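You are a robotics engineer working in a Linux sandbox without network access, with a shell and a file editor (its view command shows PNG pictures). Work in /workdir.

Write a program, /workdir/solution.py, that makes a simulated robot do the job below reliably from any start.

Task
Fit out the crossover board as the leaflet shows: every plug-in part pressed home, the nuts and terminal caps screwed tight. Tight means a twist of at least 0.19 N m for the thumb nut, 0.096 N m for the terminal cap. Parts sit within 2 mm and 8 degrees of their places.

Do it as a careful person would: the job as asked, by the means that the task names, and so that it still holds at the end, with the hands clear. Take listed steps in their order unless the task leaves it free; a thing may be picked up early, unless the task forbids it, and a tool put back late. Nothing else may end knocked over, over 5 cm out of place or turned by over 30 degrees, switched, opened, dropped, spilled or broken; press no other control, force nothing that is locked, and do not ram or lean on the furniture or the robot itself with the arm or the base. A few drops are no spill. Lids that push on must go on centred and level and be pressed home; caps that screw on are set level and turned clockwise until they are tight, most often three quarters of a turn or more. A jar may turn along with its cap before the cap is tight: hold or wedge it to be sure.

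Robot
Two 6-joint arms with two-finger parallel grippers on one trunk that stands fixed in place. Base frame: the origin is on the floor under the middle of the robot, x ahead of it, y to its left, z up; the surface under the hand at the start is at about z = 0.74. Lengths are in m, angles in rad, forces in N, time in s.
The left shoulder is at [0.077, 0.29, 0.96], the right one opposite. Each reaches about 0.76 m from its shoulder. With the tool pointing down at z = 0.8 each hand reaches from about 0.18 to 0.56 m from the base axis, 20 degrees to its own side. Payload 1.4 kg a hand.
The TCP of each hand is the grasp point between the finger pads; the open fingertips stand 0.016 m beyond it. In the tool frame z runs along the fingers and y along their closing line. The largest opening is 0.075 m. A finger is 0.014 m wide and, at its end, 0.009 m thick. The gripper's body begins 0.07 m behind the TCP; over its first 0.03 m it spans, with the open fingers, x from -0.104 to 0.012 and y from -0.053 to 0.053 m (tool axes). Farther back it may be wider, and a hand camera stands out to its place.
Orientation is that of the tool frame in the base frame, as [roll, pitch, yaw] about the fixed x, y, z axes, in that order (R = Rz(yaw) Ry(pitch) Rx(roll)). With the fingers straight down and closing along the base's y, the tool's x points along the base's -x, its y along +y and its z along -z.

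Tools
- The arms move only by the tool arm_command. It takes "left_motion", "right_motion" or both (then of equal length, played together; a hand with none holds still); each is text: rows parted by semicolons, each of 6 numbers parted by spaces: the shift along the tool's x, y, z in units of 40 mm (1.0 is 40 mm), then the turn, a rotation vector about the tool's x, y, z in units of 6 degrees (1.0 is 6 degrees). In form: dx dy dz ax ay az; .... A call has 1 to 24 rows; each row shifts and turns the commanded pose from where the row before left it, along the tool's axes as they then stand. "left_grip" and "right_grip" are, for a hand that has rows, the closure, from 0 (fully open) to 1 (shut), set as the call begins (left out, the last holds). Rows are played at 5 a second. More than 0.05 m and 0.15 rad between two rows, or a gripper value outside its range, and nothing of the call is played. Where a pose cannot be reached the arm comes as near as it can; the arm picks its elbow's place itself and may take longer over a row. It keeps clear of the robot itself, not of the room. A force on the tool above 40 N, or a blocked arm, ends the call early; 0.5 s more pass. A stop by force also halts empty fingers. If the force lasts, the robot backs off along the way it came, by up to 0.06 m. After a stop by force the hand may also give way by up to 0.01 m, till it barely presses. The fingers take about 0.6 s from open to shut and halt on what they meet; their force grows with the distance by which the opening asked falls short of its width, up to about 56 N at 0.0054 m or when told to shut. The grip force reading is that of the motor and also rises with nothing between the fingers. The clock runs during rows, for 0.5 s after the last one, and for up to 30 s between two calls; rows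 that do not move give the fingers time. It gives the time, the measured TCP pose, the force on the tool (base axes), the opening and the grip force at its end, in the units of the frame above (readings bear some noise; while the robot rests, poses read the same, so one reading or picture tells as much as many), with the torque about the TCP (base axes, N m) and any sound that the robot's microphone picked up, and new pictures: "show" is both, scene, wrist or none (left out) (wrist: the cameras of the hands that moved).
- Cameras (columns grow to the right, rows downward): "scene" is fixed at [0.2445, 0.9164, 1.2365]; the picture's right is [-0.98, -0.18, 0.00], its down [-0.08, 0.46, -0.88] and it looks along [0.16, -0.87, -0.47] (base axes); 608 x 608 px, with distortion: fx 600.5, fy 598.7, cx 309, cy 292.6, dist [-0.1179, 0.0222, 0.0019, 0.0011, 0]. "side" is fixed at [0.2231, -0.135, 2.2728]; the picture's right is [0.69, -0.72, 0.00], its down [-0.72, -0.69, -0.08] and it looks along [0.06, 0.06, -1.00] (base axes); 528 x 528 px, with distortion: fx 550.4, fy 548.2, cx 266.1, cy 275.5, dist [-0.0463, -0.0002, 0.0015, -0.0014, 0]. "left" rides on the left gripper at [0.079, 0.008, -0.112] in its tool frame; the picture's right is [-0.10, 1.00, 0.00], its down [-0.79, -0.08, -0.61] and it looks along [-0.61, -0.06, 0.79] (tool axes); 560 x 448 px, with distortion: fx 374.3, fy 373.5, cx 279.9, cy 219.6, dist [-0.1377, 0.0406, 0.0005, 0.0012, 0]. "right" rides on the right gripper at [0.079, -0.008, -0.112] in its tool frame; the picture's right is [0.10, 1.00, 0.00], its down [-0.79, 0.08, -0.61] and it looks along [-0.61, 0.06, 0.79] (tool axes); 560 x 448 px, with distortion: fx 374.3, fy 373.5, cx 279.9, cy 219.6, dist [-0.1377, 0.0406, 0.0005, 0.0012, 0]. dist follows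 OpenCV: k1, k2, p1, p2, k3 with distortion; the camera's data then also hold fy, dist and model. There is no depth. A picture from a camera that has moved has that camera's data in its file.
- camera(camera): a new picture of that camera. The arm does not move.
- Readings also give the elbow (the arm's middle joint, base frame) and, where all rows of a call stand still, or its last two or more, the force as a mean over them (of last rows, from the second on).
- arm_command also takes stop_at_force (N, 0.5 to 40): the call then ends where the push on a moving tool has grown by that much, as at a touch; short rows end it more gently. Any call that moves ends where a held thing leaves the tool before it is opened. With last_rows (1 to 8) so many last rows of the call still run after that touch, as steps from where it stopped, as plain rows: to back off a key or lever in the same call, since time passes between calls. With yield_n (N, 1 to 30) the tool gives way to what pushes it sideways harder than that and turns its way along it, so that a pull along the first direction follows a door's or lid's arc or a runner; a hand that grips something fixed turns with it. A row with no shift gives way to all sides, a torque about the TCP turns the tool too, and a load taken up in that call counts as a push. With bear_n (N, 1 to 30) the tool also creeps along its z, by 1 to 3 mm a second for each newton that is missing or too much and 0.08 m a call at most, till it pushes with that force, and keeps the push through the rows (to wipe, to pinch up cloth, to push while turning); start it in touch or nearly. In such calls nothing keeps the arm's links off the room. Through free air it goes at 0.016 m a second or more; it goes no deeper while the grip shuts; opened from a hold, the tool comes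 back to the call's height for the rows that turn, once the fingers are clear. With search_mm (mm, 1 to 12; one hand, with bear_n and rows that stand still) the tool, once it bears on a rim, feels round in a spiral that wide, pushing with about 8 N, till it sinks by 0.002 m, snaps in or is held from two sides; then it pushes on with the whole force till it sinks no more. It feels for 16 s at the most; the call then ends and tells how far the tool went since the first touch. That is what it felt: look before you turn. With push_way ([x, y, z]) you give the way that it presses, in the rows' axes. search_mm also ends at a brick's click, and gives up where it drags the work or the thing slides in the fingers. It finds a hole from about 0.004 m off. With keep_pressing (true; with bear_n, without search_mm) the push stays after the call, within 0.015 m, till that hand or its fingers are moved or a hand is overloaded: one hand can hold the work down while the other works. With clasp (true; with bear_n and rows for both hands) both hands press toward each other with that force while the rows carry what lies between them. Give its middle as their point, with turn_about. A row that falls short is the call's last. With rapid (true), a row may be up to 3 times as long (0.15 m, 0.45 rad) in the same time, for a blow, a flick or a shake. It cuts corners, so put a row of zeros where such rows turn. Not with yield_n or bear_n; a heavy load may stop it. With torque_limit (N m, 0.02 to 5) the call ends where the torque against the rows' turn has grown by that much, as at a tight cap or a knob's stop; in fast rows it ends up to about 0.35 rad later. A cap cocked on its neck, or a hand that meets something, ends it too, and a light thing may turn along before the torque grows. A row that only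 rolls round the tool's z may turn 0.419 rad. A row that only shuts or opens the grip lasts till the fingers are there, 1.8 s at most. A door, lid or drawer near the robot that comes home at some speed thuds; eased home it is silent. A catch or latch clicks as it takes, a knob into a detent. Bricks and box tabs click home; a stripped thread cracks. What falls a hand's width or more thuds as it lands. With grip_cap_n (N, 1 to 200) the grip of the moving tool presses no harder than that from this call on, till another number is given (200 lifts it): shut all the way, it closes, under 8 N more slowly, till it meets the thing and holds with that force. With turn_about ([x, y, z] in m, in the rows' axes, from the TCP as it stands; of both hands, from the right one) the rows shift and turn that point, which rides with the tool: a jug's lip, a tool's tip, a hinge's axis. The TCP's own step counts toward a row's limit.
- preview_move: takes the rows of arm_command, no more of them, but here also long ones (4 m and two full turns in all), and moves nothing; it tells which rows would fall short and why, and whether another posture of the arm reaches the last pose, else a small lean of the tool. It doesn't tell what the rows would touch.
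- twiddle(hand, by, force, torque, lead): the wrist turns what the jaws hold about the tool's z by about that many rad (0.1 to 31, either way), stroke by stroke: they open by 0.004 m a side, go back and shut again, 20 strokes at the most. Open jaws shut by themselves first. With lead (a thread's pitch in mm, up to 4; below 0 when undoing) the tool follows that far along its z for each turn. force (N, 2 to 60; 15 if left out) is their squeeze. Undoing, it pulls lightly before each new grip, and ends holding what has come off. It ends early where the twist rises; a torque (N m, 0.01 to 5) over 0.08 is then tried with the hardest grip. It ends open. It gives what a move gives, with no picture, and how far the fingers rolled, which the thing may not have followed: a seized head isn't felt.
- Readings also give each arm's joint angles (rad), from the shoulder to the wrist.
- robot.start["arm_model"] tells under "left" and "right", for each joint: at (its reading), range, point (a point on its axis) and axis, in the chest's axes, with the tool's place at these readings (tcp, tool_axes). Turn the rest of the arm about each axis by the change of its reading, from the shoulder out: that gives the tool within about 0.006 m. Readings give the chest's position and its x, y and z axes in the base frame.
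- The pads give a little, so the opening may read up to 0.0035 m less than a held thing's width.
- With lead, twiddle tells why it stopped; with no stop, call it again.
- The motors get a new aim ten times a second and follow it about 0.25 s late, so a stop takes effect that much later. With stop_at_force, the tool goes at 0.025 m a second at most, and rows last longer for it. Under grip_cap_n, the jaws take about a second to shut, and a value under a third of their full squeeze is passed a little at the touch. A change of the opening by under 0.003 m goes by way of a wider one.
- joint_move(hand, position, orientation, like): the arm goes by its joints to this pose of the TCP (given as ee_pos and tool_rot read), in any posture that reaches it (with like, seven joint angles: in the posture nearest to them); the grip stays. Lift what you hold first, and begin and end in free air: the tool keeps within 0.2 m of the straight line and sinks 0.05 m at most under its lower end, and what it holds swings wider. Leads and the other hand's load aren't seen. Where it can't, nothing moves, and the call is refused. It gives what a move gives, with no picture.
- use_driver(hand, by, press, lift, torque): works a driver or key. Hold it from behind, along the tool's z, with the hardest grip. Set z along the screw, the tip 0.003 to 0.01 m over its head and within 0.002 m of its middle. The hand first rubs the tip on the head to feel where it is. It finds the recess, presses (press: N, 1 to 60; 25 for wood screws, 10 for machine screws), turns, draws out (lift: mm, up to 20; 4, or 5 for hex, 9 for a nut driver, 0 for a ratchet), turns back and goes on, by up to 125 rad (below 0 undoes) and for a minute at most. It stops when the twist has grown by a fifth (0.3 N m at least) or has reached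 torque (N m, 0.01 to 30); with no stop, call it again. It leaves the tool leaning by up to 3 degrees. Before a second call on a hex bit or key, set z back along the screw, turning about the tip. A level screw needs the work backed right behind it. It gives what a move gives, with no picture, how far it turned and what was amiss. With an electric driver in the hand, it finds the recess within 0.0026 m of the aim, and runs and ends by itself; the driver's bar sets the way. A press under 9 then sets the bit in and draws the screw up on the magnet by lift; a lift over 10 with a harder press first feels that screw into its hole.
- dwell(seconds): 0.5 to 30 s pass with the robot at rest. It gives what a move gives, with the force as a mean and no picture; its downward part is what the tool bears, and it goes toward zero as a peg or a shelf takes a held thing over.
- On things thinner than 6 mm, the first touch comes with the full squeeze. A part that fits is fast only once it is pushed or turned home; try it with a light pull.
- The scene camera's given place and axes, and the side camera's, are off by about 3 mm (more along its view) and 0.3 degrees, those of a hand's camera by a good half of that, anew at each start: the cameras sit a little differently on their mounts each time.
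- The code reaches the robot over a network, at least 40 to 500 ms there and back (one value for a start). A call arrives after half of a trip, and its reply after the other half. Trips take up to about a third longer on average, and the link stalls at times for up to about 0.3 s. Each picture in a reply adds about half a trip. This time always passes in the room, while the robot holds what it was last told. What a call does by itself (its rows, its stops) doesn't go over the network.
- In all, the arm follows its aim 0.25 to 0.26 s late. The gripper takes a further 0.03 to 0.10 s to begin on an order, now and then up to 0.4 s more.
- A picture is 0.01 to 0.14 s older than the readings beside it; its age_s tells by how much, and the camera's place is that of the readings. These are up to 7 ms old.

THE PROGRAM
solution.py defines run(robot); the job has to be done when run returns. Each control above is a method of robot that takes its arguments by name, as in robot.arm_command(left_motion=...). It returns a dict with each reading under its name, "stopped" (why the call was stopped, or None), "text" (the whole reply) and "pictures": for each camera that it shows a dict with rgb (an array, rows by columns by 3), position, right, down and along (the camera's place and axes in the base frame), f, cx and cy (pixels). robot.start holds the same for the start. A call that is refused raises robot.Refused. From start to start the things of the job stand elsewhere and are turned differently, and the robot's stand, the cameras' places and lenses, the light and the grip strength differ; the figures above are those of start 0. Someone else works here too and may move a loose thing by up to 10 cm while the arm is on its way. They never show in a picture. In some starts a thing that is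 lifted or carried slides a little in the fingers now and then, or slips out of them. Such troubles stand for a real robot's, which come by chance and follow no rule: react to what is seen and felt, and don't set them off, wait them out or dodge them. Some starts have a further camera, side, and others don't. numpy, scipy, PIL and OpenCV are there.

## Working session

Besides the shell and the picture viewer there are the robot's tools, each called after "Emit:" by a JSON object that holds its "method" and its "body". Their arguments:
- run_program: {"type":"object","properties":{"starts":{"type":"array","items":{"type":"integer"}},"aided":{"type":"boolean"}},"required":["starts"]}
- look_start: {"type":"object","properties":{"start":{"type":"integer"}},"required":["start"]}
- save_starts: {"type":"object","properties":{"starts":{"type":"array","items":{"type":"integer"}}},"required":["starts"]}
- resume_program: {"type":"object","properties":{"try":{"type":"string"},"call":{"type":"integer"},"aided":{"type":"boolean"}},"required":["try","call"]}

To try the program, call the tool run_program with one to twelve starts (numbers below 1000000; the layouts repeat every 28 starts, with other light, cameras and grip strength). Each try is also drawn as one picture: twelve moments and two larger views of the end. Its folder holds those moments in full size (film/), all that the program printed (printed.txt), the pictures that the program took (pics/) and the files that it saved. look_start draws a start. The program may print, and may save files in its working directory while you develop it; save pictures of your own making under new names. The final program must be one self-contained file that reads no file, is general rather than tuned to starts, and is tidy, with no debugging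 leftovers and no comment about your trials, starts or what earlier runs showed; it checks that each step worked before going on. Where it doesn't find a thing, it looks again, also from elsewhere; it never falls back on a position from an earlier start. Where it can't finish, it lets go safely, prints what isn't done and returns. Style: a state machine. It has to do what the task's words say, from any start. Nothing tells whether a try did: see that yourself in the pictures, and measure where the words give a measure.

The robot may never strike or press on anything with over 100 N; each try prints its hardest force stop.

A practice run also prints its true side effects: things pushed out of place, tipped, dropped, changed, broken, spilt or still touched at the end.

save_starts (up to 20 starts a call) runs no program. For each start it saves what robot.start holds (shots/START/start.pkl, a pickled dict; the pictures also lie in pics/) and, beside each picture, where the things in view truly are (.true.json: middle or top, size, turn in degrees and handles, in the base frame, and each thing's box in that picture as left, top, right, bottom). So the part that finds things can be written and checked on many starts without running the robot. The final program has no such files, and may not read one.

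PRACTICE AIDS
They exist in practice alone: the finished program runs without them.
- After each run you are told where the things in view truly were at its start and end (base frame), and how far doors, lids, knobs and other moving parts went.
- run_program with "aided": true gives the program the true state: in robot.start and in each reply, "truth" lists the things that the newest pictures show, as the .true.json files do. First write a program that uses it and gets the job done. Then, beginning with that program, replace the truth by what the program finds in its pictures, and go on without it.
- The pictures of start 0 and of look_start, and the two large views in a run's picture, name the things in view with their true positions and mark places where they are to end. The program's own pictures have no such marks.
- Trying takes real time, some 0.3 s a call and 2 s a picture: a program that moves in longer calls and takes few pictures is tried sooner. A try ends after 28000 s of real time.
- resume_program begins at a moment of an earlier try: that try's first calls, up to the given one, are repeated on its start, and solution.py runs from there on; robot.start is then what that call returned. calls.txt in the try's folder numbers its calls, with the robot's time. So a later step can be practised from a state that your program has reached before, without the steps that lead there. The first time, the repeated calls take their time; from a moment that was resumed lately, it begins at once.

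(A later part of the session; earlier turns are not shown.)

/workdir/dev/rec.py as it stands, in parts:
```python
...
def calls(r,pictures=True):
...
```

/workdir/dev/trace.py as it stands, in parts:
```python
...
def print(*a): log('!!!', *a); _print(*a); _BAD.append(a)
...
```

Emit:
{"method": "run_program", "body": {"starts": [0,2,3,5,6,8,9], "aided": true}}

```text
start 0: the program ran to its end; ended at 2978 s after 1359 calls; force stops 0; side effects: xo small is still touched; picture: runs/033_start0/film.png
truly, at the start (base frame, m): large coil middle [0.317, -0.516, 0.753], turned -157.0 degrees; medium coil middle [0.599, -0.279, 0.751], turned -36.0 degrees; small coil middle [0.274, 0.015, 0.749], turned 57.0 degrees; film capacitor middle [0.568, 0.109, 0.748], turned -114.0 degrees; box capacitor middle [0.404, 0.336, 0.746], turned 35.0 degrees; film capacitor middle [0.309, 0.472, 0.748], turned -93.0 degrees; can capacitor middle [0.298, 0.167, 0.751], turned 23.0 degrees; cement resistor middle [0.555, 0.01, 0.746], turned 111.0 degrees; power resistor middle [0.485, 0.428, 0.746], turned 67.0 degrees; cement resistor middle [0.286, 0.251, 0.746], turned -66.0 degrees; tweeter fuse middle [0.496, 0.342, 0.745], turned -126.0 degrees; link plug middle [0.573, 0.217, 0.746], turned 45.0 degrees; load plug middle [0.354, 0.142, 0.764], turned -105.0 degrees; thumb nut middle [0.522, -0.435, 0.746], turned 71.0 degrees; thumb nut middle [0.33, -0.271, 0.746], turned -98.0 degrees; thumb nut middle [0.457, -0.222, 0.746], turned 87.0 degrees
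truly, at the end (base frame, m): large coil middle [0.455, 0.075, 0.769], turned -126.0 degrees; medium coil middle [0.455, -0.011, 0.767], turned 16.0 degrees; small coil middle [0.103, 0.002, 0.149], turned 69.0 degrees; film capacitor middle [0.39, 0.085, 0.774], turned 90.0 degrees; box capacitor middle [0.39, 0.035, 0.771], turned -90.0 degrees; film capacitor middle [0.39, -0.015, 0.774], turned -90.0 degrees; can capacitor middle [0.39, -0.065, 0.777], turned 90.0 degrees; cement resistor middle [0.338, -0.015, 0.774], turned 90.0 degrees; power resistor middle [0.338, 0.035, 0.776], turned 90.0 degrees; cement resistor middle [0.338, 0.085, 0.774], turned -90.0 degrees; tweeter fuse middle [0.338, -0.07, 0.771], turned 90.0 degrees; link plug middle [0.39, -0.108, 0.772], turned -90.0 degrees; thumb nut middle [0.455, -0.01, 0.784], turned -170.0 degrees; thumb nut middle [0.33, -0.271, 0.746], turned -98.0 degrees; thumb nut middle [0.455, 0.075, 0.788], turned 90.0 degrees; terminal cap middle [0.462, -0.154, 0.778], turned 111.0 degrees
FIT: a move was stopped in row 10 (right hand): the held thing left the tool; the commanded pose is now the measured one
FIT: the load plug has moved in the fingers
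Not done: the small coil at x = 55 mm, y = -55 mm on the board
Not done: the thumb nut at x = 55 mm, y = -55 mm on the board

start 2: the program ran to its end; ended at 2174 s after 940 calls; force stops 0; side effects: none; picture: runs/033_start2/film.png
truly, at the start (base frame, m): large coil middle [0.409, -0.268, 0.753], turned 164.0 degrees; medium coil middle [0.572, -0.288, 0.751], turned 22.0 degrees; small coil middle [0.502, -0.419, 0.749], turned -24.0 degrees; film capacitor middle [0.627, -0.078, 0.748], turned 13.0 degrees; box capacitor middle [0.395, 0.359, 0.746], turned 70.0 degrees; film capacitor middle [0.4, 0.501, 0.748], turned -164.0 degrees; can capacitor middle [0.608, 0.274, 0.751], turned -3.0 degrees; cement resistor middle [0.392, 0.298, 0.746], turned 131.0 degrees; power resistor middle [0.674, 0.361, 0.746], turned 142.0 degrees; cement resistor middle [0.499, 0.457, 0.746], turned 48.0 degrees; tweeter fuse middle [0.639, 0.185, 0.745], turned 25.0 degrees; link plug middle [0.501, 0.175, 0.746], turned 48.0 degrees; load plug middle [0.36, 0.121, 0.749], turned -84.0 degrees; thumb nut middle [0.456, -0.353, 0.746], turned -61.0 degrees; thumb nut middle [0.386, -0.506, 0.746], turned 79.0 degrees; thumb nut middle [0.577, -0.204, 0.746], turned 79.0 degrees
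truly, at the end (base frame, m): large coil middle [0.555, 0.076, 0.769], turned 143.0 degrees; medium coil middle [0.555, -0.01, 0.767], turned 88.0 degrees; small coil middle [0.555, -0.085, 0.765], turned 12.0 degrees; film capacitor middle [0.49, -0.015, 0.774], turned 90.0 degrees; box capacitor middle [0.49, 0.035, 0.771], turned -90.0 degrees; film capacitor middle [0.49, 0.084, 0.774], turned -90.0 degrees; can capacitor middle [0.49, -0.065, 0.777], turned 90.0 degrees; cement resistor middle [0.438, 0.085, 0.774], turned -90.0 degrees; power resistor middle [0.438, 0.035, 0.776], turned 90.0 degrees; cement resistor middle [0.438, -0.015, 0.774], turned 90.0 degrees; tweeter fuse middle [0.438, -0.07, 0.771], turned 90.0 degrees; link plug middle [0.49, -0.108, 0.772], turned -90.0 degrees; load plug middle [0.438, -0.135, 0.772], turned 90.0 degrees; thumb nut middle [0.555, -0.085, 0.78], turned -45.0 degrees; thumb nut middle [0.555, 0.075, 0.788], turned -39.0 degrees; thumb nut middle [0.555, -0.01, 0.784], turned 53.0 degrees
PICK: the film capacitor is not where it was
PICK: the film capacitor is not where it was
PICK: the film capacitor is not where it was

start 3: the program ran to its end; ended at 1871 s after 777 calls; force stops 0; side effects: none; picture: runs/033_start3/film.png
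truly, at the start (base frame, m): large coil middle [0.64, -0.314, 0.753], turned 80.0 degrees; medium coil middle [0.544, -0.162, 0.751], turned 134.0 degrees; small coil middle [0.44, -0.32, 0.749], turned 53.0 degrees; film capacitor middle [0.513, 0.195, 0.748], turned -33.0 degrees; box capacitor middle [0.278, -0.05, 0.746], turned 92.0 degrees; film capacitor middle [0.341, 0.517, 0.748], turned 28.0 degrees; can capacitor middle [0.299, 0.28, 0.751], turned 27.0 degrees; cement resistor middle [0.591, 0.22, 0.746], turned -61.0 degrees; power resistor middle [0.557, 0.418, 0.746], turned 30.0 degrees; cement resistor middle [0.405, 0.17, 0.746], turned -21.0 degrees; tweeter fuse middle [0.295, 0.366, 0.745], turned -21.0 degrees; link plug middle [0.514, 0.318, 0.746], turned -35.0 degrees; load plug middle [0.273, 0.049, 0.749], turned -173.0 degrees; thumb nut middle [0.539, -0.014, 0.746], turned -122.0 degrees; thumb nut middle [0.446, -0.224, 0.746], turned 32.0 degrees; thumb nut middle [0.374, -0.271, 0.746], turned 76.0 degrees
truly, at the end (base frame, m): large coil middle [0.455, 0.074, 0.769], turned 95.0 degrees; medium coil middle [0.455, -0.01, 0.767], turned 173.0 degrees; small coil middle [0.455, -0.086, 0.765], turned -82.0 degrees; film capacitor middle [0.39, 0.085, 0.774], turned 90.0 degrees; box capacitor middle [0.39, 0.035, 0.771], turned -90.0 degrees; film capacitor middle [0.39, -0.015, 0.774], turned -90.0 degrees; can capacitor middle [0.39, -0.065, 0.777], turned 90.0 degrees; cement resistor middle [0.338, -0.015, 0.774], turned -90.0 degrees; power resistor middle [0.338, 0.035, 0.776], turned -90.0 degrees; cement resistor middle [0.338, 0.085, 0.774], turned -90.0 degrees; tweeter fuse middle [0.338, -0.07, 0.771], turned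 -90.0 degrees; link plug middle [0.39, -0.108, 0.772], turned -90.0 degrees; load plug middle [0.338, -0.135, 0.772], turned -90.0 degrees; thumb nut middle [0.455, -0.01, 0.784], turned -41.0 degrees; thumb nut middle [0.455, -0.085, 0.78], turned -165.0 degrees; thumb nut middle [0.455, 0.075, 0.788], turned -170.0 degrees

start 5: the program ran to its end; ended at 2046 s after 802 calls; force stops 0; side effects: none; picture: runs/033_start5/film.png
truly, at the start (base frame, m): large coil middle [0.424, -0.6, 0.753], turned -139.0 degrees; medium coil middle [0.428, -0.453, 0.751], turned -34.0 degrees; small coil middle [0.51, -0.399, 0.749], turned 171.0 degrees; film capacitor middle [0.584, -0.056, 0.748], turned 174.0 degrees; box capacitor middle [0.618, 0.024, 0.746], turned 59.0 degrees; film capacitor middle [0.537, 0.096, 0.748], turned 2.0 degrees; can capacitor middle [0.582, 0.339, 0.751], turned 40.0 degrees; cement resistor middle [0.517, 0.427, 0.746], turned -165.0 degrees; power resistor middle [0.338, 0.203, 0.746], turned 49.0 degrees; cement resistor middle [0.367, 0.095, 0.75], turned 3.0 degrees; tweeter fuse middle [0.593, 0.195, 0.745], turned 179.0 degrees; link plug middle [0.341, 0.302, 0.746], turned 136.0 degrees; load plug middle [0.325, -0.034, 0.749], turned 85.0 degrees; thumb nut middle [0.362, -0.359, 0.746], turned 75.0 degrees; thumb nut middle [0.498, -0.297, 0.746], turned -4.0 degrees; thumb nut middle [0.588, -0.265, 0.746], turned -127.0 degrees
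truly, at the end (base frame, m): large coil middle [0.504, 0.025, 0.769], turned 150.0 degrees; medium coil middle [0.504, -0.06, 0.767], turned 40.0 degrees; small coil middle [0.504, -0.135, 0.765], turned -144.0 degrees; film capacitor middle [0.44, -0.065, 0.774], turned 90.0 degrees; box capacitor middle [0.44, -0.015, 0.771], turned -90.0 degrees; film capacitor middle [0.44, 0.035, 0.774], turned 90.0 degrees; can capacitor middle [0.44, -0.115, 0.777], turned 90.0 degrees; cement resistor middle [0.388, 0.035, 0.774], turned 90.0 degrees; power resistor middle [0.388, -0.015, 0.776], turned 90.0 degrees; cement resistor middle [0.388, -0.065, 0.774], turned -90.0 degrees; tweeter fuse middle [0.388, -0.12, 0.771], turned 90.0 degrees; link plug middle [0.44, -0.158, 0.772], turned -90.0 degrees; load plug middle [0.388, -0.185, 0.772], turned -90.0 degrees; thumb nut middle [0.505, 0.025, 0.788], turned -158.0 degrees; thumb nut middle [0.505, -0.06, 0.784], turned 72.0 degrees; thumb nut middle [0.505, -0.135, 0.78], turned -129.0 degrees

start 6: the program ran to its end; ended at 3323 s after 1345 calls; force stops 0; side effects: none; picture: runs/033_start6/film.png
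truly, at the start (base frame, m): large coil middle [0.458, -0.332, 0.753], turned -93.0 degrees; medium coil middle [0.265, -0.172, 0.751], turned -29.0 degrees; small coil middle [0.706, -0.35, 0.749], turned -54.0 degrees; film capacitor middle [0.529, -0.037, 0.748], turned 106.0 degrees; box capacitor middle [0.295, 0.18, 0.746], turned -132.0 degrees; film capacitor middle [0.286, 0.264, 0.748], turned -19.0 degrees; can capacitor middle [0.493, 0.266, 0.751], turned -5.0 degrees; cement resistor middle [0.543, 0.309, 0.746], turned 121.0 degrees; power resistor middle [0.502, 0.398, 0.746], turned -4.0 degrees; cement resistor middle [0.288, 0.122, 0.746], turned 155.0 degrees; tweeter fuse middle [0.559, 0.41, 0.745], turned 166.0 degrees; link plug middle [0.625, 0.206, 0.746], turned 95.0 degrees; load plug middle [0.492, 0.106, 0.749], turned -31.0 degrees; thumb nut middle [0.361, -0.275, 0.746], turned 3.0 degrees; thumb nut middle [0.535, -0.312, 0.746], turned -10.0 degrees; thumb nut middle [0.388, -0.53, 0.746], turned 137.0 degrees
truly, at the end (base frame, m): large coil middle [0.455, 0.025, 0.769], turned -16.0 degrees; medium coil middle [0.454, -0.06, 0.767], turned 129.0 degrees; small coil middle [0.743, -0.364, 0.749], turned 169.0 degrees; film capacitor middle [0.39, 0.035, 0.773], turned -90.0 degrees; box capacitor middle [0.39, -0.015, 0.771], turned 90.0 degrees; film capacitor middle [0.39, -0.065, 0.774], turned -90.0 degrees; can capacitor middle [0.39, -0.115, 0.777], turned -90.0 degrees; cement resistor middle [0.338, -0.065, 0.774], turned 90.0 degrees; power resistor middle [0.338, -0.015, 0.776], turned -90.0 degrees; cement resistor middle [0.338, 0.035, 0.774], turned -90.0 degrees; tweeter fuse middle [0.338, -0.12, 0.771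], turned -90.0 degrees; link plug middle [0.39, -0.158, 0.772], turned 90.0 degrees; load plug middle [0.338, -0.185, 0.772], turned 90.0 degrees; thumb nut middle [0.455, -0.06, 0.784], turned 170.0 degrees; thumb nut middle [0.455, 0.025, 0.788], turned 78.0 degrees; thumb nut middle [0.388, -0.53, 0.746], turned 137.0 degrees
PICK: the fingers have missed the small coil
DECIDE: a move was stopped in row 2 (right hand): the arm was blocked; the commanded pose is now the measured one
DECIDE: a move was stopped in row 2 (right hand): the arm was blocked; the commanded pose is now the measured one
RECOVER: a move was stopped in row 6 (right hand): the arm was blocked; the commanded pose is now the measured one
DECIDE: a move was stopped in row 2 (right hand): the arm was blocked; the commanded pose is now the measured one
Not done: the small coil at x = 55 mm, y = -55 mm on the board
Not done: the thumb nut at x = 55 mm, y = -55 mm on the board

start 8: the program ran to its end; ended at 2115 s after 830 calls; force stops 0; side effects: none; picture: runs/033_start8/film.png
truly, at the start (base frame, m): large coil middle [0.413, -0.33, 0.753], turned -55.0 degrees; medium coil middle [0.362, -0.428, 0.751], turned -95.0 degrees; small coil middle [0.595, -0.045, 0.749], turned -113.0 degrees; film capacitor middle [0.588, 0.444, 0.748], turned 68.0 degrees; box capacitor middle [0.596, 0.194, 0.746], turned 88.0 degrees; film capacitor middle [0.328, 0.134, 0.755], turned -152.0 degrees; can capacitor middle [0.529, 0.283, 0.751], turned 147.0 degrees; cement resistor middle [0.347, 0.229, 0.746], turned 60.0 degrees; power resistor middle [0.614, 0.141, 0.746], turned 5.0 degrees; cement resistor middle [0.589, 0.263, 0.746], turned 94.0 degrees; tweeter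 fuse middle [0.628, 0.316, 0.745], turned 99.0 degrees; link plug middle [0.329, -0.026, 0.746], turned 27.0 degrees; load plug middle [0.473, 0.503, 0.749], turned -113.0 degrees; thumb nut middle [0.547, -0.243, 0.746], turned -54.0 degrees; thumb nut middle [0.633, -0.283, 0.746], turned 119.0 degrees; thumb nut middle [0.566, -0.476, 0.746], turned 89.0 degrees
truly, at the end (base frame, m): large coil middle [0.504, 0.074, 0.769], turned -64.0 degrees; medium coil middle [0.505, -0.009, 0.767], turned -95.0 degrees; small coil middle [0.505, -0.085, 0.765], turned -121.0 degrees; film capacitor middle [0.44, -0.015, 0.773], turned -90.0 degrees; box capacitor middle [0.44, 0.035, 0.771], turned -90.0 degrees; film capacitor middle [0.44, 0.085, 0.774], turned -90.0 degrees; can capacitor middle [0.44, -0.065, 0.777], turned 90.0 degrees; cement resistor middle [0.388, 0.085, 0.774], turned -90.0 degrees; power resistor middle [0.388, 0.035, 0.776], turned 90.0 degrees; cement resistor middle [0.388, -0.015, 0.774], turned -90.0 degrees; tweeter fuse middle [0.388, -0.07, 0.771], turned -90.0 degrees; link plug middle [0.44, -0.108, 0.772], turned 90.0 degrees; load plug middle [0.388, -0.135, 0.772], turned -90.0 degrees; thumb nut middle [0.505, 0.075, 0.788], turned 21.0 degrees; thumb nut middle [0.505, -0.01, 0.784], turned -151.0 degrees; thumb nut middle [0.505, -0.085, 0.78], turned -173.0 degrees
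PICK: the fingers have met something

start 9: the program ran to its end; ended at 1973 s after 816 calls; force stops 0; side effects: none; picture: runs/033_start9/film.png
truly, at the start (base frame, m): large coil middle [0.412, -0.185, 0.753], turned -46.0 degrees; medium coil middle [0.324, -0.223, 0.751], turned 78.0 degrees; small coil middle [0.534, -0.208, 0.749], turned 29.0 degrees; film capacitor middle [0.23, 0.318, 0.748], turned -59.0 degrees; box capacitor middle [0.484, 0.3, 0.746], turned 160.0 degrees; film capacitor middle [0.256, 0.363, 0.748], turned -13.0 degrees; can capacitor middle [0.334, 0.294, 0.751], turned -23.0 degrees; cement resistor middle [0.539, 0.185, 0.746], turned -167.0 degrees; power resistor middle [0.514, 0.426, 0.746], turned -131.0 degrees; cement resistor middle [0.243, 0.241, 0.746], turned 95.0 degrees; tweeter fuse middle [0.429, 0.322, 0.745], turned -121.0 degrees; link plug middle [0.464, 0.597, 0.746], turned -73.0 degrees; load plug middle [0.215, 0.037, 0.749], turned 130.0 degrees; thumb nut middle [0.313, -0.104, 0.746], turned -146.0 degrees; thumb nut middle [0.298, -0.4, 0.746], turned 172.0 degrees; thumb nut middle [0.518, 0.113, 0.746], turned 165.0 degrees
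truly, at the end (base frame, m): large coil middle [0.405, 0.175, 0.769], turned 37.0 degrees; medium coil middle [0.405, 0.09, 0.767], turned 131.0 degrees; small coil middle [0.405, 0.015, 0.765], turned 60.0 degrees; film capacitor middle [0.34, 0.185, 0.774], turned 90.0 degrees; box capacitor middle [0.34, 0.135, 0.771], turned 90.0 degrees; film capacitor middle [0.34, 0.085, 0.774], turned 90.0 degrees; can capacitor middle [0.34, 0.035, 0.777], turned -90.0 degrees; cement resistor middle [0.288, 0.185, 0.774], turned 90.0 degrees; power resistor middle [0.288, 0.135, 0.776], turned 90.0 degrees; cement resistor middle [0.288, 0.085, 0.774], turned 90.0 degrees; tweeter fuse middle [0.288, 0.03, 0.771], turned 90.0 degrees; link plug middle [0.34, -0.008, 0.772], turned -90.0 degrees; load plug middle [0.288, -0.035, 0.772], turned -90.0 degrees; thumb nut middle [0.405, 0.09, 0.784], turned -14.0 degrees; thumb nut middle [0.405, 0.015, 0.78], turned -122.0 degrees; thumb nut middle [0.405, 0.175, 0.788], turned 139.0 degrees
PICK: the thumb nut is not where it was
```

```bash
cd /workdir && grep -n "small\|!!!" runs/033_start0/log.txt | cut -c1-260 | head -60
```

```text
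3:    stock 38 [('tweete', [93.0, 376.0], 2.6), ('thumb ', [124.0, -405.0], 2.5), ('thumb ', [-69.0, -241.0], 2.5), ('film c', [172.0, 138.0], 2.5), ('can ca', [-99.0, 195.0], 2.4), ('power ', [90.0, 458.0], 2.4), ('thumb ', [58.0, -192.0], 2.4), ('link p', [1
48:#108 t230 cpu17 LOCATE small coil
49:    measure small coil 2 True [-126.1, 45.4, -7.5] up [0.0, -0.0, 1.0] score 1.78  oriented
59:!!! FIT: a move was stopped in row 10 (right hand): the held thing left the tool; the commanded pose is now the measured one
61:#124 t255 cpu17 SEARCH small coil
63:#134 t272 cpu18 LOCATE small coil
64:#134 t272 cpu18 SEARCH small coil
66:#168 t344 cpu26 LOCATE small coil
67:#168 t344 cpu26 SEARCH small coil
69:#204 t429 cpu33 LOCATE small coil
70:#204 t429 cpu33 SEARCH small coil
72:#240 t507 cpu41 LOCATE small coil
73:#240 t507 cpu41 SEARCH small coil
75:#274 t584 cpu49 LOCATE small coil
76:#274 t584 cpu49 SEARCH small coil
507:!!! FIT: the load plug has moved in the fingers
544:#918 t2036 cpu92 LOCATE small coil
545:#918 t2036 cpu92 SEARCH small coil
547:#958 t2114 cpu96 LOCATE small coil
548:#958 t2114 cpu96 SEARCH small coil
550:#991 t2190 cpu100 LOCATE small coil
551:#991 t2190 cpu100 SEARCH small coil
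553:#1027 t2266 cpu104 LOCATE small coil
554:#1027 t2266 cpu104 SEARCH small coil
556:#1061 t2341 cpu109 LOCATE small coil
557:#1061 t2341 cpu109 SEARCH small coil
559:#1098 t2417 cpu114 LOCATE small coil
560:#1098 t2417 cpu114 SEARCH small coil
579:#1144 t2522 cpu120 LOCATE small coil
580:#1144 t2522 cpu120 SEARCH small coil
582:#1178 t2593 cpu125 LOCATE small coil
583:#1178 t2593 cpu125 SEARCH small coil
585:#1213 t2668 cpu129 LOCATE small coil
586:#1213 t2668 cpu129 SEARCH small coil
588:#1253 t2748 cpu134 LOCATE small coil
589:#1253 t2748 cpu134 SEARCH small coil
591:#1289 t2823 cpu139 LOCATE small coil
592:#1289 t2823 cpu139 SEARCH small coil
594:#1323 t2898 cpu144 LOCATE small coil
595:#1323 t2898 cpu144 SEARCH small coil
599:!!! Not done: the small coil at x = 55 mm, y = -55 mm on the board
600:!!! Not done: the thumb nut at x = 55 mm, y = -55 mm on the board
```

View /workdir/runs/033_start0/film.png

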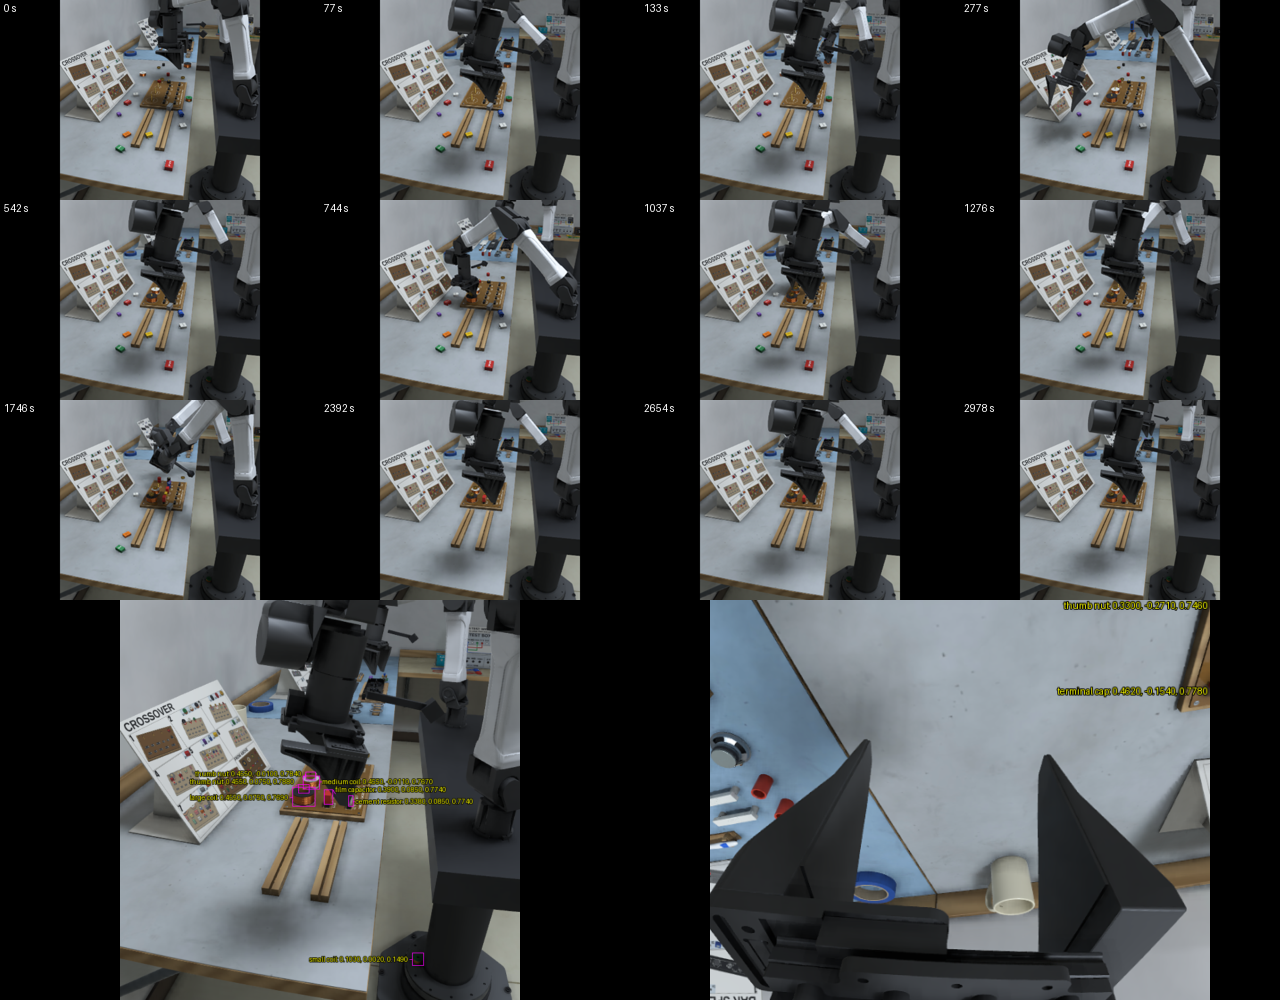

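```bash
cd /workdir && sed -n 48,63p runs/033_start0/log.txt | cut -c1-260; echo; grep -n "small\|!!!" runs/033_start6/log.txt | cut -c1-200 | head -30; cat dev/around.py dev/state.py dev/fv.py
```

```text
#108 t230 cpu17 LOCATE small coil
    measure small coil 2 True [-126.1, 45.4, -7.5] up [0.0, -0.0, 1.0] score 1.78  oriented
#111 t236 cpu17 PICK 
    pick right closing [-0.26, 0.97, -0.0] z [-0.0, -0.0, -1.0] at [0.1, 0.0, 14.7] down -1.0
    refit #113 0.84 [-0.0, -0.0, 0.0, 0.0, -0.2, 0.0]
    took #120 right [34.0, 34.0] 31.7
    refit #121 0.81 [0.6, 0.2, 0.3, 0.3, -0.2, 0.0]
      hold 0.81   [0.6, 0.2, 0.4, 0.0, -0.0, 0.0] TRUE [0.2, -0.0, 0.3] yaw -33 tilt 0 vs 1
#121 t251 cpu17 DECIDE 
#121 t251 cpu17 FIT 
    #123 ['heard: thud'] stopped in row 10 (right hand): the held thing left the tool; the commanded pose is now the measured one
!!! FIT: a move was stopped in row 10 (right hand): the held thing left the tool; the commanded pose is now the measured one
#123 t254 cpu17 RECOVER 
#124 t255 cpu17 SEARCH small coil
    stock 6 []
#134 t272 cpu18 LOCATE small coil

4:    stock 36 [('box ca', [-106.0, 265.0], 2.5), ('thumb ', [-7.0, -452.0], 2.5), ('film c', [129.0, 43.0], 2.5), ('thumb ', [-38.0, -195.0], 2.5), ('can ca', [93.0, 344.0], 2.4), ('thumb ', [141.0, 
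44:#89 t213 cpu14 LOCATE small coil
45:    measure small coil 2 True [315.1, -273.9, -10.4] up [0.01, 0.0, 1.0] score 1.4 rough oriented
46:    measure small coil 3 True [313.1, -272.6, -7.2] up [0.01, 0.0, 1.0] score 1.37  oriented
51:!!! PICK: the fingers have missed the small coil
53:#106 t253 cpu17 LOCATE small coil
54:    measure small coil 2 False [310.0, -270.1, -8.1] up [0.0, 0.0, 1.0] score 1.37  oriented
55:    measure small coil 3 False [310.0, -270.1, -8.1] up [0.0, 0.0, 1.0] score 1.37  oriented
56:#110 t263 cpu18 SEARCH small coil
60:#115 t274 cpu18 LOCATE small coil
61:#115 t274 cpu18 SEARCH small coil
63:#152 t358 cpu25 LOCATE small coil
64:#152 t358 cpu25 SEARCH small coil
66:#186 t450 cpu33 LOCATE small coil
67:#186 t450 cpu33 SEARCH small coil
69:#223 t543 cpu40 LOCATE small coil
70:#223 t543 cpu40 SEARCH small coil
72:#257 t634 cpu47 LOCATE small coil
73:#257 t634 cpu47 SEARCH small coil
365:!!! DECIDE: a move was stopped in row 2 (right hand): the arm was blocked; the commanded pose is now the measured one
385:!!! DECIDE: a move was stopped in row 2 (right hand): the arm was blocked; the commanded pose is now the measured one
388:!!! RECOVER: a move was stopped in row 6 (right hand): the arm was blocked; the commanded pose is now the measured one
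517:!!! DECIDE: a move was stopped in row 2 (right hand): the arm was blocked; the commanded pose is now the measured one
560:#928 t2281 cpu84 LOCATE small coil
561:#928 t2281 cpu84 SEARCH small coil
563:#962 t2362 cpu88 LOCATE small coil
564:#962 t2362 cpu88 SEARCH small coil
566:#994 t2441 cpu92 LOCATE small coil
567:#994 t2441 cpu92 SEARCH small coil
569:#1029 t2527 cpu95 LOCATE small coil
import sys
run=sys.argv[1];b,a=(int(x) for x in (sys.argv[2:4] or (10,4)))
L=open(f'/workdir/runs/{run}/log.txt').read().splitlines();last=-1
skip=sys.argv[4:] 
for i,l in enumerate(L):
    if l.startswith('!!!') and not any(s in l for s in skip):
        lo=max(i-b,last+1)
        if lo>last+1: print('   ...')
        print('\n'.join(x[:170] for x in L[lo:i+a+1]));last=i+a
print(L[-1])
"""Replay a run and pickle the rig's state (at calls, or on entering methods) so it can be loaded under the current sources."""
import sys,pickle,io,copy,numpy as np
sys.path[:0]=['/workdir/dev','/workdir/src']
def save(run,uptos,methods=()):
    import replay as RP
    def prepare(S,R):
        def hook(cls,name,always):
            old=getattr(cls,name)
            def new(self,*a,**k):
                if always or R.n in uptos: dump(self,R.n,name*always,a if always else ())
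                return old(self,*a,**k)
            setattr(cls,name,new)
        hook(S.Rig,'call',False);hook(S.Mover,'picture',False)
        for name in methods: hook(S.Fitter,name,True)
    def dump(m,n,name,a):
        d={k:v for k,v in m.__dict__.items() if k not in('robot','reply')};d['args']=a
        pickle.dump(d,open(f'/tmp/state_{run.split("_")[0]}_{run.split("start")[1]}_{n}{name}.pkl','wb'));print('saved',n,name,flush=True)
    RP.replay(run,max(uptos),prepare=prepare)
def load(run,n):
    import n_main as N, replay as RP,os
    class U(pickle.Unpickler):
        def find_class(s,mod,name): return getattr(N,name) if mod=='sol' else super().find_class(mod,name)
    f=f'/tmp/state_{run.split("_")[0]}_{run.split("start")[1]}_{n}.pkl'
    d=U(open(f if os.path.exists(f) else f'/tmp/state_{run[:3]}_{n}.pkl','rb')).load()
    m=N.Fitter.__new__(N.Fitter);m.__dict__.update(d);m.robot=RP.Replay(run) if os.path.exists(f'/workdir/runs/{run}/pics') else None
    def fix(x):
        if isinstance(x,N.Place): return next(q for q in N.PLACES if (q.x,q.y,q.z)==(x.x,x.y,x.z))
        if isinstance(x,N.Kind): return next(k for k in N.KINDS if k.name==x.name)
        if isinstance(x,N.Part): x.kind=fix(x.kind);x.place=fix(x.place)
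        return x
    for p in m.parts+m.spares: fix(p)
    c=m.calibration
    if 'foot' not in c.arms['left']:
        old=N.inv(c.arms['base']);c.state=np.zeros(64);c.state[:2]=(old[:2,3]-c.USUAL[:2])/70;c.arms=c.unpack(c.state);c.fit(8)
    m.args=[fix(a) for a in d.get('args',())]
    return m
if __name__=='__main__': save(sys.argv[1],[int(a) for a in sys.argv[2:] if a.isdigit()],[a for a in sys.argv[2:] if not a.isdigit()])
import sys;sys.path[:0]=['/workdir/dev','/workdir/src']
from hold import *
def fits(run):
    C=[c for c in calls(run) if isinstance(c[2],dict)];f=open(f'/workdir/runs/{run}/fits.pkl','rb');out=[]
    while True:
        try: h=pickle.load(f)
        except EOFError: break
        h['kind']=NAMED[h['kind']];h['run']=run
        if h['seq']: h['pic']=C[h['seq'][0]][2]['pictures'][h['seq'][1]];out.append(h)
    return out
def fview(h):
    p=load(h['pic']);v=View(p,h['view']);v.free=np.unpackbits(h['free']).reshape(v.rgb.shape[:2]);v.hands=[Hand(*x) for x in h['hands']];return v
if __name__=='__main__':
    ims=[]
    for h in fits(sys.argv[1]):
        if int(sys.argv[2])<=h['n']<=int(sys.argv[3]):
            v=fview(h);im=crop(v,h['post'][:3,3],h['kind'],[h['prior'],h['post']],half=28)
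            if 'g' in sys.argv[4:]: im=(255*(im/255)**0.5).astype(np.uint8)
            cv2.putText(im,f"#{h['n']} {h['support']:.2f}",(3,14),0,0.5,(0,255,255),1);ims.append(im)
    sheet(ims[:15],'/workdir/dev/t.png',5)
```

```bash
cd /workdir && cat dev/t108.py | head -30; python - <<'E'
import sys;sys.path[:0]=['/workdir/dev','/workdir/src']
from hold import *
C=[c for c in calls('033_start0') if isinstance(c[2],dict)]
for n in range(119,126):
    name,a,r=C[n]
    print(n,name,{k:(v if not isinstance(v,str) else len(v.split(';'))) for k,v in a.items()},r.get('right_ee_pos'),r.get('right_grip_width'),r['clock'])
    print('   ',[(t['name'],t['centre'],t['tilt']) for t in r.get('truth') or [] if 'small' in t['name']])
print(C[123][2]['text'][:600])
E
sed -n 44,60p runs/033_start6/log.txt | cut -c1-220
```

```text
import sys;sys.path[:0]=['/workdir/dev','/workdir/src']
import state,numpy as np
from n_main import *
np.set_printoptions(precision=1,suppress=True,linewidth=200)
run,a,b=sys.argv[1],int(sys.argv[2]),int(sys.argv[3])
state.save(run,list(range(a,b+1)))
for n in range(a,b+1):
    try: m=state.load(run,n)
    except FileNotFoundError: continue
    arm=min(m.arms,key=lambda a:a.pose[2,3])
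    print(n,arm.side,'tip',apply(arm.pose,FINGER_TIP*EZ),'aimtip',apply(arm.tool(arm.aim)@arm.trim,FINGER_TIP*EZ),'slack',arm.slack*1e3,'F',arm.force,'op',round(arm.opening),'moves',arm.moves,'low',place_balls(arm.pose,hand_balls(arm.opening))[:,2].min().round(1),'J',arm.joints*57.3)
119 arm_command {'show': 1, 'right_motion': 2} [0.2662, 0.0326, 0.7677] 0.0475 248.0
    [('small coil', [0.274, 0.015, 0.749], 0)]
120 arm_command {'show': 1, 'right_grip': 1.0, 'right_motion': 2, 'grip_cap_n': 200} [0.2664, 0.0327, 0.7677] 0.0317 249.2
    [('small coil', [0.274, 0.015, 0.749], 0)]
121 arm_command {'show': 1, 'right_motion': 5} [0.2688, 0.0324, 0.7984] 0.0317 250.8
    [('small coil', [0.275, 0.016, 0.779], 0)]
122 joint_move {'hand': 1, 'position': [0.2688748435308983, 0.032982192148394915, 0.7999711727531948], 'like': [0.941, 0.686, 0.0, 1.635, 0.742, 1.571, 0.665], 'orientation': [3.0901020416881457, 0.06373231895704046, -2.8660745654846482]} [0.2679, 0.0329, 0.7985] 0.0317 251.7
    [('small coil', [0.275, 0.016, 0.779], 0)]
123 arm_command {'show': 1, 'right_motion': 19} [0.3558, -0.0252, 0.8396] 0.0 254.2
    [('small coil', [0.103, 0.002, 0.149], 180)]
124 dwell {'seconds': 0.6} [0.3558, -0.0253, 0.8396] 0.0 255.4
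    []
125 joint_move {'hand': 1, 'position': [0.3558, -0.02530000000000007, 0.8396], 'like': [0.787, 0.684, 0.0, 1.457, 0.92, 1.574, -0.353], 'orientation': [-3.1100000000000003, 0.07499999999999973, -2.0]} [0.3558, -0.0255, 0.8391] 0.0 256.2
    []
clock: 254.2
left_ee_pos: [0.3097, 0.445, 1.0008]
left_tool_rot: [3.14, 0.248, -2.841]
left_wrist_force: [-1.0, -0.4, -0.8]
left_wrist_torque: [-0.01, 0.02, -0.02]
left_grip_width: 0.0749
left_grasp_force: 0.1
left_joint angles: [-0.524, 0.005, 0.0, 1.724, 1.169, 1.518, -0.216]
left_elbow: [0.0784, 0.3124, 1.223]
right_ee_pos: [0.3558, -0.0252, 0.8396]
right_tool_rot: [-3.11, 0.075, -2.0]
right_wrist_force: [-0.4, -1.5, -0.6]
right_wrist_torque: [0.03, 0.02, 0.02]
right_grip_width: 0.0
right_grasp_force: 43.1
right_joint angles: [0.789, 0.684, 0.0, 1.457, 0.92, 1.574, -0.353]
right_elbow: [0.1
#89 t213 cpu14 LOCATE small coil
    measure small coil 2 True [315.1, -273.9, -10.4] up [0.01, 0.0, 1.0] score 1.4 rough oriented
    measure small coil 3 True [313.1, -272.6, -7.2] up [0.01, 0.0, 1.0] score 1.37  oriented
#94 t228 cpu15 PICK 
    pick right closing [0.04, 0.99, 0.15] z [0.65, 0.09, -0.75] at [-15.6, -1.5, 13.6] down -0.75
    refit #95 0.73 [-3.0, 2.5, -0.8, -0.0, 0.2, 0.1]
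    settle #99 [1.2, -0.2, 2.1]
!!! PICK: the fingers have missed the small coil
#103 t249 cpu17 RECOVER 
#106 t253 cpu17 LOCATE small coil
    measure small coil 2 False [310.0, -270.1, -8.1] up [0.0, 0.0, 1.0] score 1.37  oriented
    measure small coil 3 False [310.0, -270.1, -8.1] up [0.0, 0.0, 1.0] score 1.37  oriented
#110 t263 cpu18 SEARCH small coil
    short #113 right 7.2 [5.0, -2.0, 6.0, 1.0, -4.0, -4.0]
    short #114 right 9.1 [3.0, 0.0, 9.0, -11.0, 8.0, 3.0]
    stock 5 []
#115 t274 cpu18 LOCATE small coil
```

```bash
cd /workdir && cat src/d_calib.py; python - <<'E'
import sys;sys.path[:0]=['/workdir/dev','/workdir/src']
from hold import *
C=[c for c in calls('033_start6') if isinstance(c[2],dict)]
for n in range(90,107):
    name,a,r=C[n]
    print(n,name,{k:(v if not isinstance(v,str) else len(v.split(';'))) for k,v in a.items() if k not in('position','like','orientation')},r.get('right_ee_pos'),r.get('right_grip_width'),r.get('right_wrist_force'),list(r['pictures']),[(t['centre'],t['tilt']) for t in r.get('truth') or [] if 'small' in t['name']])
E
python dev/fv.py 033_start6 94 96
```

```text
from c_view import *


# -------------------------------------------------------------- calibration

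SIDES = ('left', 'right')
ARM_BASE = {'left': shift([60, 300, 960]), 'right': shift([60, -300, 960])}
MOUNT = {side: frame([-0.0975 * sign, 0.9952, 0], [-0.6094, -0.0597 * sign, 0.7906], [79, 8 * sign, -112])
         for side, sign in zip(SIDES, (1, -1))}
PIVOT = shift([0, 0, 150])
SEAT_SPREAD = np.array([1.2, 1.2, 2.0, 0.2 * DEG, 0.2 * DEG, 0.2 * DEG])


def read_pose(reply, side):
    pose = shift(1000 * np.asarray(reply[side + '_ee_pos'], float))
    pose[:3, :3] = Rotation.from_euler('xyz', reply[side + '_tool_rot']).as_matrix()
    return pose


class Calibration:
    """What the joints' readings mean in the board frame, fitted to the hand cameras' views of the board.

    The unknowns are the board's place and turn, and for each arm the error of its base, the joints' zeros,
    their sag under the arm's weight, their backlash, and the seat of its camera. The robot has been trued up in
    the middle of its reach, so that there the joints' errors turn the tool but hardly shift it."""

    MIDDLE = inverse(downward([400, 0, -70]))
    ARM_USUAL = DEG * np.concatenate([[0, 0, 0, 0, -0.7, 0], np.zeros(6), [0, 0.07, 0.08, 0.65, 0.8, 0], [-0.12] + [-0.03] * 5, np.zeros(6)])
    ARM_SPREAD = np.concatenate([[1.5] * 3, DEG * np.array([0.3, 0.5, 0.3]), DEG * np.array([0.8, 0.8, 0.8, 4, 4, 4]),
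                                 DEG * np.array([0.01, 0.07, 0.1, 0.25, 0.3, 0.01]), [0.04 * DEG] * 6, SEAT_SPREAD])
    USUAL = np.concatenate([[425, 0, 756, 0], ARM_USUAL, ARM_USUAL])
    SPREAD = np.concatenate([[70, 70, 4, 4 * DEG], ARM_SPREAD, ARM_SPREAD])
    MISFIT = np.diag(np.array([0.3] * 3 + [0.08 * DEG] * 3) ** 2)

    def __init__(self):
        self.sightings = {side: [] for side in SIDES}
        self.seats = {}
        self.state = np.zeros(len(self.USUAL))
        self.covariance = np.eye(len(self.USUAL))
        self.arms = self.unpack(self.state)

    def unpack(self, state):
        values = self.USUAL + state * self.SPREAD
        to_board = inv(shift(values[..., :3]) @ turn(2, values[..., 3]))
        arms = {'base': to_board}
        for side, v in zip(SIDES, (values[..., 4:34], values[..., 34:])):
            arm = dict(foot=to_board @ ARM_BASE[side], zero=v[..., 6:12], sag=v[..., 12:18], lash=v[..., 18:24],
                       mount=MOUNT[side] @ twist(v[..., 24:]))
            base = twist(v[..., :6])
            drift = base @ forward(self.corrected(arm, self.MIDDLE)) - forward(self.MIDDLE)
            arms[side] = arm | dict(origin=arm['foot'] @ shift(v[..., :3] - drift[..., :3, 3]) @ base)
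        return arms

    @staticmethod
    def corrected(arm, joints, sense=0.0):
        return joints + arm['zero'] + arm['sag'] * weight_torques(joints) + arm['lash'] * sense

    def tool(self, side, joints, sense=0.0, arms=None):
        arm = (arms or self.arms)[side]
        return arm['origin'] @ forward(self.corrected(arm, joints, sense))

    def camera(self, side, joints, sense=0.0, arms=None):
        return self.tool(side, joints, sense, arms) @ (arms or self.arms)[side]['mount']

    def joints(self, side, pose):
        """Readings at which the tool truly has this pose."""
        arm = self.arms[side]
        true = inverse(inv(arm['origin']) @ pose) - arm['zero']
        return true - arm['sag'] * weight_torques(true - arm['sag'] * weight_torques(true))

    def variants(self):
        """The present fit, and one copy of it for a small step in each unknown."""
        steps = np.vstack([np.zeros(len(self.state)), 1e-3 * np.eye(len(self.state))])
        return self.unpack((self.state + steps)[:, None])

    def doubt(self, side, joints):
        """How far (mm) a point ahead of the camera may lie from where it is expected."""
        poses = self.camera(side, joints, 0.0, self.variants())[:, 0] @ shift([0, 0, 220])
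        J = (poses[1:, :3, 3] - poses[0, :3, 3]).T / 1e-3
        return np.sqrt(np.linalg.eigvalsh(J @ self.covariance @ J.T)[-1] + 0.25)

    def add(self, side, joints, sense, pose, information):
        covariance = np.linalg.inv(information + 1e-3 * np.eye(6)) + self.MISFIT
        self.sightings[side].append((joints, sense, inv(pose @ PIVOT), np.linalg.cholesky(np.linalg.inv(covariance)).T))

    def misfits(self, side, arms):
        joints, sense, seen, whiten = (np.array(column) for column in zip(*self.sightings[side]))
        return np.einsum('nij,...nj->...ni', whiten, untwist(seen @ self.camera(side, joints, sense, arms) @ PIVOT))

    def fit(self, rounds=2):
        for _ in range(rounds):
            arms = self.variants()
            matrix, vector = np.eye(len(self.state)), self.state.copy()
            errors = [self.misfits(side, arms) for side in SIDES if self.sightings[side]]
            errors += [untwist(inv(seat) @ arms[side]['mount']) @ whiten.T for side, (seat, whiten) in self.seats.items()]
            for error in errors:
                size = np.mean(error[0] ** 2, -1, keepdims=True)
                error = error / np.sqrt(1 + size / max(4, 4 * np.median(size)))
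                J = (error[1:] - error[0]).reshape(len(self.state), -1) / 1e-3
                matrix += J @ J.T
                vector += J @ error[0].ravel()
            self.covariance = np.linalg.inv(matrix)
            self.state = self.state - self.covariance @ vector
        self.arms = self.unpack(self.state)
90 joint_move {'hand': 1} [0.4499, -0.0281, 0.8335] 0.0513 [1.3, -0.1, -0.2] [] [([0.706, -0.35, 0.749], 0)]
91 arm_command {'show': 1, 'right_grip': 0.0, 'right_motion': 24} [0.3588, -0.4409, 0.985] 0.0752 [-1.1, -1.3, 0.9] [] [([0.706, -0.35, 0.749], 0)]
92 arm_command {'show': 1, 'right_grip': 0.0, 'right_motion': 15} [0.6717, -0.3592, 0.8504] 0.0752 [-2.1, -0.4, 0.5] ['right'] [([0.706, -0.35, 0.749], 0)]
93 arm_command {'show': 1, 'right_grip': 0.0, 'right_motion': 6} [0.6578, -0.3978, 0.8359] 0.0752 [-4.8, 2.5, 0.3] ['right'] [([0.706, -0.35, 0.749], 0)]
94 arm_command {'show': 1, 'right_grip': 0.0, 'right_motion': 6} [0.6649, -0.3686, 0.8531] 0.0752 [0.5, -0.7, 1.2] ['right'] [([0.706, -0.35, 0.749], 0)]
95 arm_command {'show': 1, 'right_grip': 0.3950977650028463, 'right_motion': 21} [0.6651, -0.3619, 0.8272] 0.0448 [2.0, 0.0, -3.3] ['right'] [([0.706, -0.35, 0.749], 0)]
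96 arm_command {'show': 1, 'right_motion': 4} [0.681, -0.3564, 0.8112] 0.0448 [-2.1, -1.4, 0.2] [] [([0.706, -0.35, 0.749], 0)]
97 arm_command {'show': 1, 'right_motion': 2} [0.6814, -0.3557, 0.8116] 0.0448 [0.5, -0.3, -0.4] [] [([0.706, -0.35, 0.749], 0)]
98 arm_command {'show': 1, 'right_motion': 2} [0.6788, -0.3548, 0.8068] 0.0448 [1.9, -0.2, -0.2] [] [([0.706, -0.35, 0.749], 0)]
99 arm_command {'show': 1, 'right_motion': 2} [0.6785, -0.356, 0.8079] 0.0448 [4.5, -1.3, -1.7] [] [([0.706, -0.35, 0.749], 0)]
100 arm_command {'show': 1, 'right_motion': 5} [0.6897, -0.3544, 0.7981] 0.0448 [-2.6, 0.7, 1.0] [] [([0.706, -0.35, 0.749], 0)]
101 arm_command {'show': 1, 'right_motion': 2} [0.6925, -0.3541, 0.7997] 0.0448 [-2.5, 0.4, 0.1] [] [([0.706, -0.35, 0.749], 0)]
102 arm_command {'show': 1, 'right_motion': 2} [0.6915, -0.3526, 0.7972] 0.0448 [1.4, -0.4, 0.5] [] [([0.706, -0.35, 0.749], 0)]
103 arm_command {'show': 1, 'right_grip': 1.0, 'right_motion': 5, 'grip_cap_n': 20} [0.69, -0.3525, 0.794] 0.0 [3.0, 0.0, -0.2] [] [([0.743, -0.364, 0.749], 0)]
104 dwell {'seconds': 0.6} [0.69, -0.3525, 0.794] 0.0 [2.5, -0.4, -0.1] [] [([0.743, -0.364, 0.749], 0)]
105 arm_command {'show': 1, 'right_grip': 0.40266666666666673, 'right_motion': 2, 'grip_cap_n': 200} [0.6898, -0.3472, 0.7947] 0.0444 [-1.0, 0.0, 0.5] [] [([0.743, -0.364, 0.749], 0)]
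106 arm_command {'show': 1, 'right_motion': 6} [0.6654, -0.3514, 0.8191] 0.0447 [2.2, -0.3, -0.4] [] [([0.743, -0.364, 0.749], 0)]
```

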